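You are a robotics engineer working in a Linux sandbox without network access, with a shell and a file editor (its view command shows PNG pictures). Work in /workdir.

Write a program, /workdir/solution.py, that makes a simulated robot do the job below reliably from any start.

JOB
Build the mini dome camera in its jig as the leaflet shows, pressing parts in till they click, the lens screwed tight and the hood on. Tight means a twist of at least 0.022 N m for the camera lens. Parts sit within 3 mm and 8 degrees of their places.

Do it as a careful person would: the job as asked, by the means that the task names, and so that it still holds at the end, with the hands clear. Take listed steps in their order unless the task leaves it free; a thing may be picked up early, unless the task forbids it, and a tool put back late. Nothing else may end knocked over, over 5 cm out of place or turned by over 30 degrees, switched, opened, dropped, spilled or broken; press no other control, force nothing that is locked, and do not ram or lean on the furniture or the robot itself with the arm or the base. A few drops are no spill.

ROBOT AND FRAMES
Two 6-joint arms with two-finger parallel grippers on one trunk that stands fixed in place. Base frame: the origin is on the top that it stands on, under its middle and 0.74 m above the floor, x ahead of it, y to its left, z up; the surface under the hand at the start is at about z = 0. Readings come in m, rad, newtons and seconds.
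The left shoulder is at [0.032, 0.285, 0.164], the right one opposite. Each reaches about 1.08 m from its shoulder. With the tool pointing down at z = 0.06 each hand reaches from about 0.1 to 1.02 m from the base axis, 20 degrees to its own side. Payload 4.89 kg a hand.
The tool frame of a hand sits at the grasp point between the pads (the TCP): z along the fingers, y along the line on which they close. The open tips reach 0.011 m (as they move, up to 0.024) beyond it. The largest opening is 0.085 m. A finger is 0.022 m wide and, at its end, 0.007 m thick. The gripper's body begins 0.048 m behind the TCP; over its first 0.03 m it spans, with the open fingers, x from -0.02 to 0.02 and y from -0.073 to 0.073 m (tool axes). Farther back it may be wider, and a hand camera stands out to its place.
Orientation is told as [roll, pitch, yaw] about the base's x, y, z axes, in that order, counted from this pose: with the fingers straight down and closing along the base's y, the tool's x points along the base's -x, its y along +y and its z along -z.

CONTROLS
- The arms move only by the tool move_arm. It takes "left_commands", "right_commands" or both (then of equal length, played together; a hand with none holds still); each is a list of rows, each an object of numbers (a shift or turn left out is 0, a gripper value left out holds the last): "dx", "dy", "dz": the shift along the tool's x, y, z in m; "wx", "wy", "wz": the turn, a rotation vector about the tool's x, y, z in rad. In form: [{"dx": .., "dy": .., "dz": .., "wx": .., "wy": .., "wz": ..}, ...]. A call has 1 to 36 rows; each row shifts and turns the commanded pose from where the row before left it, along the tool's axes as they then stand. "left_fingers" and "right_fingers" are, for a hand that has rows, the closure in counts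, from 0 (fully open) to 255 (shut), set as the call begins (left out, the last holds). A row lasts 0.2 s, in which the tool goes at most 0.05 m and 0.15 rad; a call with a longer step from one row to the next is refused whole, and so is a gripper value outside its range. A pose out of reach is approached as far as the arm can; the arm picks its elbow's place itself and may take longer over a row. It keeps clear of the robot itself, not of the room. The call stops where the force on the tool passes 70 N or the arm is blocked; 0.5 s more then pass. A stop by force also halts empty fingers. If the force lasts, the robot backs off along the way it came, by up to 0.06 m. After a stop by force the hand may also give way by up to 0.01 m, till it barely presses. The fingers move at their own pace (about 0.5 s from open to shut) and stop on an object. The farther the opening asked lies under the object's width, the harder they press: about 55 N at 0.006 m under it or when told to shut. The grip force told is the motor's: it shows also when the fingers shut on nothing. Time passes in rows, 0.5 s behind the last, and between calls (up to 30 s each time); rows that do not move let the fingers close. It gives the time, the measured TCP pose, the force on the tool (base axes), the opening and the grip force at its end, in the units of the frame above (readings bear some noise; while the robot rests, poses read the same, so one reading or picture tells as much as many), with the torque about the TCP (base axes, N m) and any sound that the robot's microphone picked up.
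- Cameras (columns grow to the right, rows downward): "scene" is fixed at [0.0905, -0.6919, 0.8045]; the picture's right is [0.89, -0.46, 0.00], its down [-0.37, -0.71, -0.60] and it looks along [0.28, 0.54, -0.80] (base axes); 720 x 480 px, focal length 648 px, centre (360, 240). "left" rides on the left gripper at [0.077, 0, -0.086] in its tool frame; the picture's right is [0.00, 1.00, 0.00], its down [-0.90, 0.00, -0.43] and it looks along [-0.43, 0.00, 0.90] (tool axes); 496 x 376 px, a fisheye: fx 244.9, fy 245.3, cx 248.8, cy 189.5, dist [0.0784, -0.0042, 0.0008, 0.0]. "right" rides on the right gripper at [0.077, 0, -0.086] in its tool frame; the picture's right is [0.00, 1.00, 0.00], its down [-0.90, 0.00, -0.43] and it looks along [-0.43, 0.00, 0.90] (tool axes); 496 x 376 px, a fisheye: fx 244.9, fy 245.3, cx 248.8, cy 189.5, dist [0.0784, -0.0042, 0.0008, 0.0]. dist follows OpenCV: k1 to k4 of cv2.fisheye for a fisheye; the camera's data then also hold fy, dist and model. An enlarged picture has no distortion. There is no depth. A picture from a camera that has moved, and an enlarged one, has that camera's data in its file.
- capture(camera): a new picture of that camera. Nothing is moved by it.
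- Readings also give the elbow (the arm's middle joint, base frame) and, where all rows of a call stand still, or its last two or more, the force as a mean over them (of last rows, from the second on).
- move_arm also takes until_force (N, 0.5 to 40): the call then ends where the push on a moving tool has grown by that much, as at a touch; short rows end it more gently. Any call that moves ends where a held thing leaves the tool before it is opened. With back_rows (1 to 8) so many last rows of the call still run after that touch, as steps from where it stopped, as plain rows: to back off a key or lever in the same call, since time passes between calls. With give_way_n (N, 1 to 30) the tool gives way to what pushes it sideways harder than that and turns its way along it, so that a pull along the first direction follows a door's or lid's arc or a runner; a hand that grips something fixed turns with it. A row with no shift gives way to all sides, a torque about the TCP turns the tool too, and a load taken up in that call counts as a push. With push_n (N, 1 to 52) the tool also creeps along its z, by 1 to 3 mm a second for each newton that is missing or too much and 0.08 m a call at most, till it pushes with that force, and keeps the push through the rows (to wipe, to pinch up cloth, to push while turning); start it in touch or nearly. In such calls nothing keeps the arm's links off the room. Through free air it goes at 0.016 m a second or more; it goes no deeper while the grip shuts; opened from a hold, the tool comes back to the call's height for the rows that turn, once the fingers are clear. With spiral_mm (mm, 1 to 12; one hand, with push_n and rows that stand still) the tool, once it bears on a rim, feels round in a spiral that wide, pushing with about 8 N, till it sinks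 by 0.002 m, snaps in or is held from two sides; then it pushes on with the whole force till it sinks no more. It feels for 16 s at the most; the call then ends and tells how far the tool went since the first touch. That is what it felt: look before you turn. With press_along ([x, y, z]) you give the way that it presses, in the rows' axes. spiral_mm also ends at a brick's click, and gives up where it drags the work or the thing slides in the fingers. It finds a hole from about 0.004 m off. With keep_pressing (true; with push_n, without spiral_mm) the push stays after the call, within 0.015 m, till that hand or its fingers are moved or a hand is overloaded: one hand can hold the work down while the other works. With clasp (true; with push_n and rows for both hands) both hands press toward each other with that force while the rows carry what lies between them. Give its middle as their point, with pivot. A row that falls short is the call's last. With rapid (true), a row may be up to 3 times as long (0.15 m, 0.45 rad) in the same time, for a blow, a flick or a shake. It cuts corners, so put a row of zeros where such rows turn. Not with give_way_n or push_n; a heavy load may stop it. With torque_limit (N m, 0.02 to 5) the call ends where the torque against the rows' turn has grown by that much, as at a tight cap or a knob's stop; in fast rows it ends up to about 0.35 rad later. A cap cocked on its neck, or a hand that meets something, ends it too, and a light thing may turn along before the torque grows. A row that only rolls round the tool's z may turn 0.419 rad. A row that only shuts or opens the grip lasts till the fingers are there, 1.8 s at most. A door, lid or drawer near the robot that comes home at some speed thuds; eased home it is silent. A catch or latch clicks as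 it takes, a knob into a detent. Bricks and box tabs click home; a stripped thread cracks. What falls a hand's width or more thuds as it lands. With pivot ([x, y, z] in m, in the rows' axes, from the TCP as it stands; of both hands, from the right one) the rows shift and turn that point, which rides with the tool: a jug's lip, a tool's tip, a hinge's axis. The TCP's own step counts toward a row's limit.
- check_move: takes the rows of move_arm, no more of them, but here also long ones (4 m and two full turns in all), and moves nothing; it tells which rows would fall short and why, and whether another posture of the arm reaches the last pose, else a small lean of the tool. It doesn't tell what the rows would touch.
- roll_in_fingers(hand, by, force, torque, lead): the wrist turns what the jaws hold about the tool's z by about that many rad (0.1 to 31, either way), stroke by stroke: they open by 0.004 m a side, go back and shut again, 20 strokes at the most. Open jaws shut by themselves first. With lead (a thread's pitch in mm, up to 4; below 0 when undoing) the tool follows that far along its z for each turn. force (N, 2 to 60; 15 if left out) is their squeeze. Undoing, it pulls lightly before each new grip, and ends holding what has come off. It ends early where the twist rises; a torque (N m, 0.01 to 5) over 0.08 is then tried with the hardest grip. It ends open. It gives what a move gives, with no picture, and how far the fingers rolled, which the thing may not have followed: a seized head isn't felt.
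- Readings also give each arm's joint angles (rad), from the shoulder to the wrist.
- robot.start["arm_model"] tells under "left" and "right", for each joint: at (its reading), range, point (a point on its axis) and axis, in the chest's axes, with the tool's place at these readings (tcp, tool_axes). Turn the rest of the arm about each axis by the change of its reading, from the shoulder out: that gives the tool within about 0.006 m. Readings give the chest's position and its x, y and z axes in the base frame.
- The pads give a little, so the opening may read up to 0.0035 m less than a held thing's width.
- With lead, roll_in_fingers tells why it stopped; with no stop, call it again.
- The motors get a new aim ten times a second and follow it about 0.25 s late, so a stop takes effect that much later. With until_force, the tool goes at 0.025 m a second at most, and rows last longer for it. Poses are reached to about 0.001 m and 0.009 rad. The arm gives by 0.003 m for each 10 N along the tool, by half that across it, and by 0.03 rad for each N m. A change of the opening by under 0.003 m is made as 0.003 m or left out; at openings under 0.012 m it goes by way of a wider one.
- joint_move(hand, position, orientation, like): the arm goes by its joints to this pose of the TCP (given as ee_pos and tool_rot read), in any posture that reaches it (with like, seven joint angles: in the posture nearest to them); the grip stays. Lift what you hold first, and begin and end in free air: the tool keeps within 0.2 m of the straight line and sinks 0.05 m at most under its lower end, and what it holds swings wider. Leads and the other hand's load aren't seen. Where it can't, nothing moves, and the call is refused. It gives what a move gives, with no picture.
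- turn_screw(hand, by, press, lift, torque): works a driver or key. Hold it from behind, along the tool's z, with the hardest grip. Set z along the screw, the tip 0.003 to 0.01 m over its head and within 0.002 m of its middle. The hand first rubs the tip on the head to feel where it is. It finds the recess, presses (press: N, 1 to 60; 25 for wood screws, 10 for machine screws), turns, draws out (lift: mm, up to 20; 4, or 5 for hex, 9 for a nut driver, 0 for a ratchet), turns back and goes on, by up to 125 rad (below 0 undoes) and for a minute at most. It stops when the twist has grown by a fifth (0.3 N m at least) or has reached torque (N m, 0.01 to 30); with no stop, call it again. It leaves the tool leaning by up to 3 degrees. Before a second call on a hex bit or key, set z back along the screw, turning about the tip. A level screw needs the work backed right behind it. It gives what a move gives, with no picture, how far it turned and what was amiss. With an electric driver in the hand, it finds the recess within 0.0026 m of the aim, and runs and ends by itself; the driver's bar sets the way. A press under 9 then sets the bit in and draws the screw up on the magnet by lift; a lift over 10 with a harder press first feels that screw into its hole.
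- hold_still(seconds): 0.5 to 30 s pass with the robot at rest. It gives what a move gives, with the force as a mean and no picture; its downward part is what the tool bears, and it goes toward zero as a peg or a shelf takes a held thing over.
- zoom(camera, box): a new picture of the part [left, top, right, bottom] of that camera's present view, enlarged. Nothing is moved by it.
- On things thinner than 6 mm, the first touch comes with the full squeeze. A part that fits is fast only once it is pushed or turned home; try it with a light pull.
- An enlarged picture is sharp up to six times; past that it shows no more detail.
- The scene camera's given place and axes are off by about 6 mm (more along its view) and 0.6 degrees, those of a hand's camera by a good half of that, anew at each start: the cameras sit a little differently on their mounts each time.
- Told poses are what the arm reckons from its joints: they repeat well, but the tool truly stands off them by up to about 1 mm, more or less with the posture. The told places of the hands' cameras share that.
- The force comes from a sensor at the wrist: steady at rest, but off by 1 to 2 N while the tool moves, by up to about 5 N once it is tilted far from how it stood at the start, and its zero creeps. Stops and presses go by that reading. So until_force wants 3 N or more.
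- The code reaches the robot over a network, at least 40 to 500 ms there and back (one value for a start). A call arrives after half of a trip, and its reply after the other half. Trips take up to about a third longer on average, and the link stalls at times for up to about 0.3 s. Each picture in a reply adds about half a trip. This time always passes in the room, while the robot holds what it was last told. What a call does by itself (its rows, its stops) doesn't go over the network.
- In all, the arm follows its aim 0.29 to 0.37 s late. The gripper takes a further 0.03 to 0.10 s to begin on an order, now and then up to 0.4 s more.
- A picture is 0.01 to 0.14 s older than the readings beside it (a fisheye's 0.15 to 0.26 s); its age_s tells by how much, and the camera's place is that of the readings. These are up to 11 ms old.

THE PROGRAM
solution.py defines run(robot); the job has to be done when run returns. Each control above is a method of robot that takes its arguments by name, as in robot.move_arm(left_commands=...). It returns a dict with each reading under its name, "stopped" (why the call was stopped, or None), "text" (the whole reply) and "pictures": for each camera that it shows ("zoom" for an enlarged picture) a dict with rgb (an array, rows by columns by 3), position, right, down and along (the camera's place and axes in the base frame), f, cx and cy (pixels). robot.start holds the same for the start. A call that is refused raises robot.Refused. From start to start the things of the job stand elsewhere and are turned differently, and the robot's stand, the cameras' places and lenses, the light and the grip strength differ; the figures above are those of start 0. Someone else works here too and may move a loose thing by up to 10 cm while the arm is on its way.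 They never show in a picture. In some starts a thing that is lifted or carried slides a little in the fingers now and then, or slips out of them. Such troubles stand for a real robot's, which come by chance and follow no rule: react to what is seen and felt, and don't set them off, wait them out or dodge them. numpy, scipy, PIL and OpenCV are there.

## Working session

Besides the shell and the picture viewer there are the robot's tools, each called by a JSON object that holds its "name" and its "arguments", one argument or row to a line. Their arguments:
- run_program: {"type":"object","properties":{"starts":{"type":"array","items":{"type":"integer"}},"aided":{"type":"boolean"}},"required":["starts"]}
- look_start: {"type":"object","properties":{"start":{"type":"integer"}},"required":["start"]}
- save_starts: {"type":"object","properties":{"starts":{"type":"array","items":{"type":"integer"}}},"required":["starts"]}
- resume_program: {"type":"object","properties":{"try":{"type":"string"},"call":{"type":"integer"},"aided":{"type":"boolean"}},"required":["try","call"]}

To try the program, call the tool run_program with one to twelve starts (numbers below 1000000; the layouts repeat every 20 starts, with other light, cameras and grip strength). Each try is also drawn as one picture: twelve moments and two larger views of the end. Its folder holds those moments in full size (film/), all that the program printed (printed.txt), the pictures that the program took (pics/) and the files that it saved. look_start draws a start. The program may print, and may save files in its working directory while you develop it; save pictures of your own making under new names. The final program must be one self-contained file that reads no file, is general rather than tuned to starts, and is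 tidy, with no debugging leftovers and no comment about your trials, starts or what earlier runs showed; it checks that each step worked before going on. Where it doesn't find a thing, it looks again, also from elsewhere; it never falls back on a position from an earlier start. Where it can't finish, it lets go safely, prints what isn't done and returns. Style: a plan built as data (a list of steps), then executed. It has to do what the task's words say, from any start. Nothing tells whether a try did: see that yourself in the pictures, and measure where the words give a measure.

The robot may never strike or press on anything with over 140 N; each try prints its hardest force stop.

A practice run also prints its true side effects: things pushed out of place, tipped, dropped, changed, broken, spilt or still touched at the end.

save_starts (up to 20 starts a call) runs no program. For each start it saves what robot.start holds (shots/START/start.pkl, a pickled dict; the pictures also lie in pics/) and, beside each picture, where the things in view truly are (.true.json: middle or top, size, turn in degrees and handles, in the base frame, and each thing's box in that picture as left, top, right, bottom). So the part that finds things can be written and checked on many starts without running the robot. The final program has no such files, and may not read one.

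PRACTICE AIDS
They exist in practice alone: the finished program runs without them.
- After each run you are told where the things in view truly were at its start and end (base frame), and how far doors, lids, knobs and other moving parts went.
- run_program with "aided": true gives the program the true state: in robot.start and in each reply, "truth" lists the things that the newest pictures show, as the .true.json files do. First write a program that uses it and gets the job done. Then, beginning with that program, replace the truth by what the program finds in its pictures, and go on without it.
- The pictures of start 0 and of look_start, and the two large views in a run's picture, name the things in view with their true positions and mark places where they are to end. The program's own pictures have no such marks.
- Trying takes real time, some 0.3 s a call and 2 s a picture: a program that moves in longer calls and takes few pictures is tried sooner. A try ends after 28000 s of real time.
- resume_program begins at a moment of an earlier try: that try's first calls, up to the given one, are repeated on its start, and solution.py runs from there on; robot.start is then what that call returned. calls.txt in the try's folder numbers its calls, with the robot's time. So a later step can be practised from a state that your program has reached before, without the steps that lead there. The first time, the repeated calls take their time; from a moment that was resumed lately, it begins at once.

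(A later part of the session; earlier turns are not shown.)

```bash
cd /workdir; ls dev | head -80; wc -l dev/[a-h]_*.py solution.py; ls runs | tail -12
```

```text
a_geometry.py
b_kit.py
bench100.pkl
bench103.pkl
bench106.pkl
bench108.pkl
bench110.pkl
bench111.pkl
bench112.pkl
bench116.pkl
bench117.pkl
bench118.pkl
build.py
c_view.py
ck.py
ckb.py
d_arms.py
data.py
e.py
e_bench.py
ed.py
exp.py
exp_lens.py
exp_lib.py
f_grips.py
fit9.pkl
fit_all.py
fit_base.py
fitdims.py
g_job.py
gr.py
h_assembly.py
lensturn.py
lg.py
lib0.py
meas.py
meas2.py
mounts006.pkl
mounts008.pkl
names.py
ov.py
poses008.pkl
r.py
resume.txt
tail_collect.py
tail_dev.py
tail_drop.py
tail_reach.py
test_att.py
test_cal.py
test_cal2.py
test_plan.py
test_survey.py
tools.py
tz.py
tz2.py
tz3.py
   198 dev/a_geometry.py
   153 dev/b_kit.py
   272 dev/c_view.py
   218 dev/d_arms.py
   213 dev/e_bench.py
   240 dev/f_grips.py
   313 dev/g_job.py
   268 dev/h_assembly.py
  2012 solution.py
  3887 total
033_start255
033_start257
033_start258
033_start259
034_start255
034_start259
034_start301
034_start302
034_start303
034_start305
034_start309
034_start313
```

```bash
cd /workdir/dev; cat a_geometry.py b_kit.py
```

```text
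"""Builds the mini dome camera in its jig, as its leaflet shows."""
from collections import Counter
from copy import copy
from dataclasses import dataclass
from functools import cache, cached_property, lru_cache
from itertools import cycle, product

import cv2
import numpy as np
from numpy.lib.stride_tricks import sliding_window_view
from scipy.optimize import least_squares
from scipy.spatial import ConvexHull, cKDTree
from scipy.spatial.transform import Rotation

MM = 0.001
X, Y, Z = np.eye(3)


# ---------------------------------------------------------------- poses (4 x 4 matrices)

def turn(vector):
    return Rotation.from_rotvec(vector).as_matrix()


def pose(position=(0, 0, 0), rotation=np.eye(3)):
    result = np.eye(4)
    result[:3, :3], result[:3, 3] = rotation, position
    return result


def spin(angle, axis=Z):
    return pose(rotation=turn(angle * np.asarray(axis)))


def inverse(a):
    return pose(-a[:3, :3].T @ a[:3, 3], a[:3, :3].T)


def apply(a, points):
    return np.asarray(points) @ a[:3, :3].T + a[:3, 3]


def unit(v):
    return v / (np.linalg.norm(v, axis=-1, keepdims=True) + 1e-12)


def turn_between(a, b):
    """The rotation vector, in base axes, that turns pose a into pose b."""
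    return Rotation.from_matrix(b[:3, :3] @ a[:3, :3].T).as_rotvec()


def distance(a, b):
    return float(np.linalg.norm(a[:3, 3] - b[:3, 3]))


def angle_between(u, v):
    return float(np.arccos(np.clip(unit(u) @ unit(v), -1, 1)))


def shortest_turn(u, v):
    """The rotation matrix that takes direction u to direction v the shortest way."""
    axis = np.cross(u, v)
    if np.linalg.norm(axis) < 1e-9:
        axis = np.cross(u, X if abs(u[0]) < 0.9 else Y)
    return turn(unit(axis) * angle_between(u, v))


def nudged(a, step):
    """Pose a, shifted by step[:3] and turned about its own origin by step[3:], in base axes."""
    return pose(a[:3, 3] + step[:3], turn(step[3:]) @ a[:3, :3])


def shifted(a, offset):
    return pose(a[:3, 3] + offset, a[:3, :3])


# ---------------------------------------------------------------- shapes (drawn in mm)

def circle(radius, z, at=(0, 0), count=48):
    angles = np.arange(count) * 2 * np.pi / count
    return np.stack([at[0] + radius * np.cos(angles), at[1] + radius * np.sin(angles), np.full(count, z)], 1)


def rectangle(length, width, z, at=(0, 0)):
    corners = np.array([[1, 1], [-1, 1], [-1, -1], [1, -1]]) * [length / 2, width / 2] + at
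    return np.c_[corners, np.full(4, z)]


def loft(loops, paint, place=np.eye(4)):
    """A solid skinned over loops that run up its outside; paint names one colour, or one a band."""
    paints = [paint] * len(loops) if isinstance(paint, str) else paint
    return apply(place, np.array(loops, float)) * MM, paints


def lathe(profile, paint, at=(0, 0), count=48, place=np.eye(4)):
    return loft([circle(r, z, at, count) for r, z in profile], paint, place)


def block(length, width, low, high, paint, at=(0, 0), place=np.eye(4)):
    sizes = [(0, 0, low), (length, width, low), (length, width, high), (0, 0, high)]
    return loft([rectangle(*size, at) for size in sizes], paint, place)


def rod(radius, low, high, paint, at=(0, 0), count=24, place=np.eye(4)):
    return lathe([(0, low), (radius, low), (radius, high), (0, high)], paint, at, count, place)


def tube(outer, inner, low, high, paint, at=(0, 0), count=48):
    return lathe([(inner, low), (outer, low), (outer, high), (inner, high)], paint, at, count)


def frame(outer, inner, low, high, paint, at=(0, 0)):
    sizes = [(*inner, low), (*outer, low), (*outer, high), (*inner, high)]
    return loft([rectangle(*size, at) for size in sizes], paint)


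class Shape:
    """Solids as four-sided faces, with the edges between them and a cloud of surface points."""

    def __init__(self, *solids):
        quads, paints, edges, sides = [], [], [], []
        for loops, paint in solids:
            onward = np.roll(loops, -1, 1)
            above = np.roll(loops, -1, 0)
            number = len(paints) + np.arange(loops.size // 3).reshape(loops.shape[:2])
            quads.append(np.stack([loops, onward, np.roll(onward, -1, 0), above], 2).reshape(-1, 4, 3))
            paints += list(np.repeat(paint, loops.shape[1]))
            for end, axis in ((onward, 0), (above, 1)):
                edges.append(np.stack([loops, end], 2).reshape(-1, 2, 3))
                sides.append(np.stack([number, np.roll(number, 1, axis)], 2).reshape(-1, 2))
        quads, paints, edges, sides = np.vstack(quads), np.array(paints), np.vstack(edges), np.vstack(sides)
        normals = np.cross(quads[:, 2] - quads[:, 0], quads[:, 3] - quads[:, 1])
        areas = np.linalg.norm(normals, axis=1) / 2
        real = areas > 1e-11
        keep = real[sides].all(1) & (np.linalg.norm(edges[:, 1] - edges[:, 0], axis=1) > 1e-6)
        self.edges, self.sides = edges[keep], (np.cumsum(real) - 1)[sides[keep]]
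        self.quads, self.paints, self.areas, self.normals = quads[real], paints[real], areas[real], unit(normals[real])
        one, other = self.sides.T
        self.crease = ((self.normals[one] * self.normals[other]).sum(1) < 0.8) | (self.paints[one] != self.paints[other])
        corners = self.quads.reshape(-1, 3)
        self.middle = (corners.min(0) + corners.max(0)) / 2
        self.radius = np.linalg.norm(corners - self.middle, axis=1).max()
        self.corners = np.unique(corners.round(5), axis=0)

    def scatter(self, count):
        """Evenly strewn surface points, and the face that each lies on."""
        order = np.arange(count) + 0.5
        faces = np.searchsorted(np.cumsum(self.areas), order / count * self.areas.sum())
        u, v = (order * 0.7548777 % 1)[:, None], (order * 0.5698403 % 1)[:, None]
        a, b, c, d = self.quads[faces].transpose(1, 0, 2)
        return (a + u * (b - a)) * (1 - v) + (d + u * (c - d)) * v, faces

    def cloud(self, spacing=1.5 * MM):
        points = np.vstack([self.corners, self.scatter(int(2 * self.areas.sum() / spacing ** 2))[0]])
        return points[np.unique(np.round(points / spacing), axis=0, return_index=True)[1]]

    def faces_toward(self, place, eye):
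        local = apply(inverse(place), eye)
        return ((local - self.quads[:, 0]) * self.normals).sum(1) > 0


def in_sight(points, eye, bodies):
    """Which of the points the eye sees past the bodies, given as (shape, pose) pairs."""
    seen = np.ones(len(points), bool)
    rays = unit(points - eye).astype(np.float32)
    ranges = np.linalg.norm(points - eye, axis=1)
    for shape, place in bodies:
        middle = apply(place, shape.middle) - eye
        near = np.flatnonzero(seen & (np.linalg.norm(np.cross(rays, middle), axis=1) < shape.radius))
        if not len(near):
            continue
        front = shape.faces_toward(place, eye)
        quads = apply(place, shape.quads[front]) - eye
        normals = shape.normals[front] @ place[:3, :3].T
        walls = unit(np.cross(quads, np.roll(quads, -1, 1))).astype(np.float32)
        within = rays[near] @ walls[:, 0].T <= 1e-6
        for side in (1, 2, 3):
            within &= rays[near] @ walls[:, side].T <= 1e-6
        ray, face = np.nonzero(within)
        ray = near[ray]
        slope = np.minimum((rays[ray] * normals[face]).sum(1), -1e-6)
        depth = (quads[face, 0] * normals[face]).sum(1) / slope
        seen[ray[(ranges[ray] - depth) * -slope > 0.12 * MM]] = False
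    return seen


def outline(shape, place, eye, spacing):
    """Points, in the shape's frame, along its creases and its silhouette, with their directions."""
    front = shape.faces_toward(place, eye)[shape.sides]
    edges = shape.edges[(front[:, 0] != front[:, 1]) | (shape.crease & front.any(1))]
    spans = edges[:, 1] - edges[:, 0]
    sight = unit(apply(inverse(place), eye) - edges[:, 0])
    lengths = np.linalg.norm(np.cross(spans, sight), axis=1)
    ends = np.cumsum(lengths)
    marks = np.arange(spacing / 2, ends[-1], spacing)
    which = np.searchsorted(ends, marks)
    share = (ends[which] - marks) / lengths[which]
    return edges[which, 1] - share[:, None] * spans[which], unit(spans[which])


# ---------------------------------------------------------------- the kit (mm; each part stands on z = 0 as it is fitted)

def can(radius, height, paint):
    profile = [(0, 0), (radius - 0.7, 0), (radius, 0.7), (radius, height - 0.5), (radius - 0.5, height), (0, height)]
    return lathe(profile, paint, count=24)


def tab_and_gland():
    return block(7.3, 11.7, 14, 17.7, "white", (-40, 0)), rod(3.8, 45, 63.6, "dark", place=pose(5 * Z, turn(np.pi / 2 * Y)))


def draw_base():
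    dish = [(0, 0), (49.9, 0), (49.9, 9.9), (45.8, 9.9), (45.8, 16.5), (45, 18), (43.2, 18), (42, 14.3), (0, 14.3)]
    post = [(0, 14), (9, 14), (9, 25.1), (8, 26.1), (6, 26.1), (6, 30.1), (4.9, 31), (0, 31)]
    return Shape(tube(55.9, 50.5, 0, 6.1, "cream"), lathe(dish, "white"), lathe(post, "metal", count=24), *tab_and_gland())


def draw_circuit_board():
    angles = np.radians(np.r_[np.linspace(-168.5, 168.5, 46), 176, -176])
    round_about = np.c_[np.cos(angles), np.sin(angles)]
    rim = np.vstack([41.5 * round_about[:-2], [(-35.2, 6.8), (-35.2, -6.8)]])
    hole = 9.4 * round_about
    plate = [np.c_[loop, np.full(48, z)] for loop, z in ((hole, 0), (rim, 0), (rim, 1.9), (hole, 1.9))]
    slot = [(18.8, 6.6, 1.9), (23, 11, 1.9), (23, 11, 6.9), (20.4, 7.7, 6.9), (18.8, 6.6, 6.1)]
    chips = [(-21, 0, 12, 12), (-19, 18, 10, 6), (4, 17, 8, 4), (18, 6, 5, 8), (18, -18, 8, 10), (0, -17, 5, 5),
             (-20, -17, 6, 8)]
    return Shape(loft(plate, "green"), loft([rectangle(*size, (0, -34)) for size in slot], "cream"),
                 tube(8.5, 6.4, 1.9, 5.9, "cream", (0, 32.9), 24), tube(6.5, 4.4, 1.9, 5.9, "cream", (23.3, 23.3), 24),
                 block(12, 15.8, 1.9, 13.9, "metal", (33.1, 0)),
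                 *(block(length, width, 1.9, 2.8, "dark", (x, y)) for x, y, length, width in chips))


def draw_power_module():
    return Shape(block(18, 5.8, 0, 6.3, "dark"), block(19.8, 5.8, 6.3, 17.1, "blue"), block(10.2, 6.4, 8.1, 15.1, "dark"))


def draw_pan_ring():
    solids = [tube(27.1, 6.3, 0, 6, "dark", count=24)]
    for y in (-21.5, 21.5):
        solids.append(block(13.9, 3, 6, 22.2, "dark", (0, y)))
        for side in (-1, 1):
            levels = [(0, 22.2, 5.15), (3.6, 22.2, 5.15), (3.6, 29.3, 5.15), (2.1, 30.9, 5.9), (0, 30.9, 5.9)]
            solids.append(loft([rectangle(size, 3 * (size > 0), z, (side * x, y)) for size, z, x in levels], "dark"))
    return Shape(*solids)


def draw_eyeball():
    ball = [circle(18.9 * np.cos(a), 19.9 + 18.9 * np.sin(a)) for a in np.linspace(-1.134, 0.491, 9)]
    square = 9 * circle(1, 0) / np.abs(circle(1, 0)).max(1, keepdims=True)
    loops = [circle(0, 0), circle(8, 0), *ball, square + 28.8 * Z, square + 21.8 * Z, circle(0, 21.8)]
    return Shape(loft(loops, "dark"), *(rod(3, 17, 23.3, "metal", count=16, place=pose(19.85 * Z, turn(angle * X)))
                                        for angle in (-np.pi / 2, np.pi / 2)))


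def draw_lamp():
    bead = [(0, 4), *((1.75 * np.cos(a), 4.8 + 1.75 * np.sin(a)) for a in np.linspace(-0.47, np.pi / 2, 5))]
    diodes = [lathe(bead, "red", at[:2], 12) for at in circle(12.65, 0, count=12)]
    return Shape(tube(16, 7.95, 0, 4, "red"), *diodes)


def draw_lens():
    profile = [(0, 0), (4.4, 0), (5.3, 0.8), (5.3, 6.1), (8.5, 6.1), (8.5, 15.6), (4.5, 15.6), (0, 15.6)]
    return Shape(lathe(profile, ["dark"] * 6 + ["glass"] * 2, count=24))


def draw_hood():
    shoulder = [(38.4 + 11.5 * np.cos(a), 20.6 + 11.5 * np.sin(a)) for a in np.linspace(0, 1.1, 4)]
    bubble = [(29.5 * np.cos(a), 47.9 + 29.5 * np.sin(a)) for a in np.linspace(0, np.pi / 2, 7)]
    profile = [(46.5, 0), (49.9, 0), *shoulder, (30.6, 38), (29.5, 37.7), *bubble, (0, 40), (28, 36), (46.5, 22)]
    return Shape(lathe(profile, ["white"] * 6 + ["dark"] + ["glass"] * 9 + ["white"] * 2))


def draw_stands():
    """What is fixed to the kit board, in the frame of the base."""
    holders = [(10, 6.8, 15, 175), (8, 4.7, 15, 235), (8.5, 5.5, 170, -145), (16, 12.4, 10, -210)]
    return Shape(rod(23.8, 0, 10, "cream", (125, 150)), rod(8.2, 10, 12.8, "cream", (125, 150)),
                 rod(11.5, 0, 10, "cream", (105, -180)), frame((26, 13.6), (19.5, 7.6), 0, 4, "cream", (15, 115)),
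                 *(block(108, 6, 0, 8, "cream", (125, y)) for y in (260, 310)),
                 *(tube(outer, inner, 0, 4, "cream", (x, y), 24) for outer, inner, x, y in holders))


@dataclass(frozen=True, eq=False)
class Pinch:
    """Where the pads can meet a part (mm): between which faces, how far the tips go past the middle, and how second-rate that is."""
    middle: tuple
    closing: np.ndarray
    width: float
    depth: float
    cost: float = 0.0


class Part:
    """A part of the kit; symmetry counts the turns about z that leave it the same (0: it is round)."""

    def __init__(self, name, shape, paint, symmetry, seat, pinches=(), either_way_up=False):
        self.name, self.shape, self.paint, self.symmetry, self.pinches = name, shape, paint, symmetry, pinches
        self.seat = pose(MM * np.array(seat))
        self.cloud = shape.cloud()
        self.attitudes = [down for down in self.ways_to_rest() if not either_way_up or down[2] < 0.9]

    def spins(self, steps=24):
        count = self.symmetry or steps
        return [spin(2 * np.pi * number / count) for number in range(count)]

    def ways_to_rest(self):
        """The directions, in the part's frame, that can point down as it rests; upright comes first."""
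        faces = ConvexHull(self.shape.corners).equations
        weight = self.shape.scatter(500)[0].mean(0)
        feet = weight - faces[:, :3] * (faces @ np.r_[weight, 1])[:, None]
        steady = faces[(np.c_[feet, np.ones(len(feet))] @ faces.T).max(1) < 0.1 * MM]
        heights, found = -steady @ np.r_[weight, 1], [-Z]
        for down in steady[np.argsort(heights), :3][np.sort(heights) < 3.6 * heights.min()]:
            if max((turned[:3, :3] @ down @ np.transpose(found)).max() for turned in self.spins()) < np.cos(0.4):
                found.append(down if self.symmetry else np.array([np.hypot(*down[:2]), 0, down[2]]))
        return found


BASE = Part("base", draw_base(), "pale", 1, (0, 0, 0))
RING = Part("sealing ring", Shape(tube(49.85, 46.4, 0, 2.9, "orange")), "orange", 0, (0, 0, 9.9),
            [Pinch((0, 47.5, 1.45), Y, 4.8, 2), Pinch((0, 47.5, 1.45), Y, 4.8, 0.9, 2.5)], either_way_up=True)
CIRCUIT_BOARD = Part("circuit board", draw_circuit_board(), "green", 1, (0, 0, 14.3),
                     [Pinch((33.1, 0, 10), X, 12, 4.5), Pinch((33.1, 0, 10), Y, 15.8, 3.5, 0.5)])
MICROPHONE = Part("microphone", Shape(can(3.9, 14, "gold"), rod(3.3, 14, 14.15, "dark", count=12)), "gold", 0, (23.3, 23.3, 16.2),
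                  [Pinch((0, 0, 11), Y, 7.9, 3.2), Pinch((0, 0, 3), Y, 7.9, 3.2, 0.5), Pinch((0, 0, 7.1), Z, 14.2, 3.2, 1)])
SPEAKER = Part("speaker", Shape(can(5.9, 13.2, "dark")), "dark", 0, (0, 32.9, 16.2),
               [Pinch((0, 0, 10.2), Y, 11.9, 3.5), Pinch((0, 0, 2.5), Y, 11.9, 3.2, 0.5), Pinch((0, 0, 6.6), Z, 13.2, 4.5, 1)],
               either_way_up=True)
POWER_MODULE = Part("power module", draw_power_module(), "blue", 2, (0, -34, 16.2),
                    [Pinch((0, 0, 12.5), Y, 6.4, 4), Pinch((0, 0, 2), X, 18, 2.2, 0.5), Pinch((0, 0, 3), Y, 6.4, 3, 1),
                     Pinch((0, 0, 8.55), Z, 17.1, 2.2, 1.5), Pinch((0, 0, 12), X, 19.8, 2.2, 2)])
PAN_RING = Part("pan ring", draw_pan_ring(), "dark", 2, (0, 0, 26.1),
                [Pinch((0, 0, 18), Y, 46, 8), Pinch((0, 0, 3), X, 54.2, 2.2, 0.5), Pinch((0, 0, 3), Y, 54.2, 2.2, 1)])
EYEBALL = Part("eyeball", draw_eyeball(), "dark", 2, (0, 0, 32),
               [Pinch((0, 0, 19.9), X, 37.8, 7), Pinch((0, 0, 19.9), Y, 46.6, 5, 0.5),
                *(Pinch((0, 0, 19.9), turn(yaw * Z) @ X, 37.8, 4, 1.5) for yaw in (-0.6, 0.6))])
SENSOR = Part("image sensor", Shape(block(17, 17, 0, 5.5, "dark"), tube(7.5, 5.85, 5.5, 16.9, "dark", count=24)),
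              "dark", 4, (0, 0, 54.8), [Pinch((0, 0, 13.5), Y, 15, 4), Pinch((0, 0, 2.7), Y, 17, 2.2, 0.5)])
LAMP = Part("lamp ring", draw_lamp(), "red", 12, (0, 0, 60.8),
            [Pinch((0, 0, 2.2), Y, 32, 3.7), Pinch((0, 0, 2.2), Y, 32, 1.6, 0.5)])
LENS = Part("lens", draw_lens(), "dark", 0, (0, 0, 66.8), [Pinch((0, 0, 12), Y, 17, 4), Pinch((0, 0, 2.3), Y, 10.6, 2.6, 0.5)])
LINER = Part("liner", Shape(tube(26.8, 24.8, 0, 26.8, "dark")), "dark", 0, (0, 0, 32.1),
             [Pinch((0, 0, 20), Y, 53.6, 8), Pinch((0, 0, 5), Y, 53.6, 4, 0.5)], either_way_up=True)
HOOD = Part("hood", draw_hood(), "pale", 0, (0, 0, 12.8), [Pinch((0, 0, 47.5), Y, 59, 6.5)])
LOOK_ALIKES = ([CIRCUIT_BOARD], [RING], [HOOD], [LAMP], [MICROPHONE], [POWER_MODULE], [LINER, PAN_RING, EYEBALL],
               [SENSOR, LENS, SPEAKER])
DECKS = ((BASE, 43, 14.3), (CIRCUIT_BOARD, 41.5, 16.2), (PAN_RING, 27, 32.1))   # radius and height of what a part can fall on
BASE_MARKS = Shape(*tab_and_gland())
KIT_BOARD = Shape(block(300, 720, -8, 0, "board", (60, 0)))
STANDS = draw_stands()
LEAFLET = Shape(block(305, 420, -0.5, 0, "white", (152.5, 0), pose(3.8 * Z, turn(-np.pi / 3 * Y))))
BOARD_TOP = 8 * MM
```

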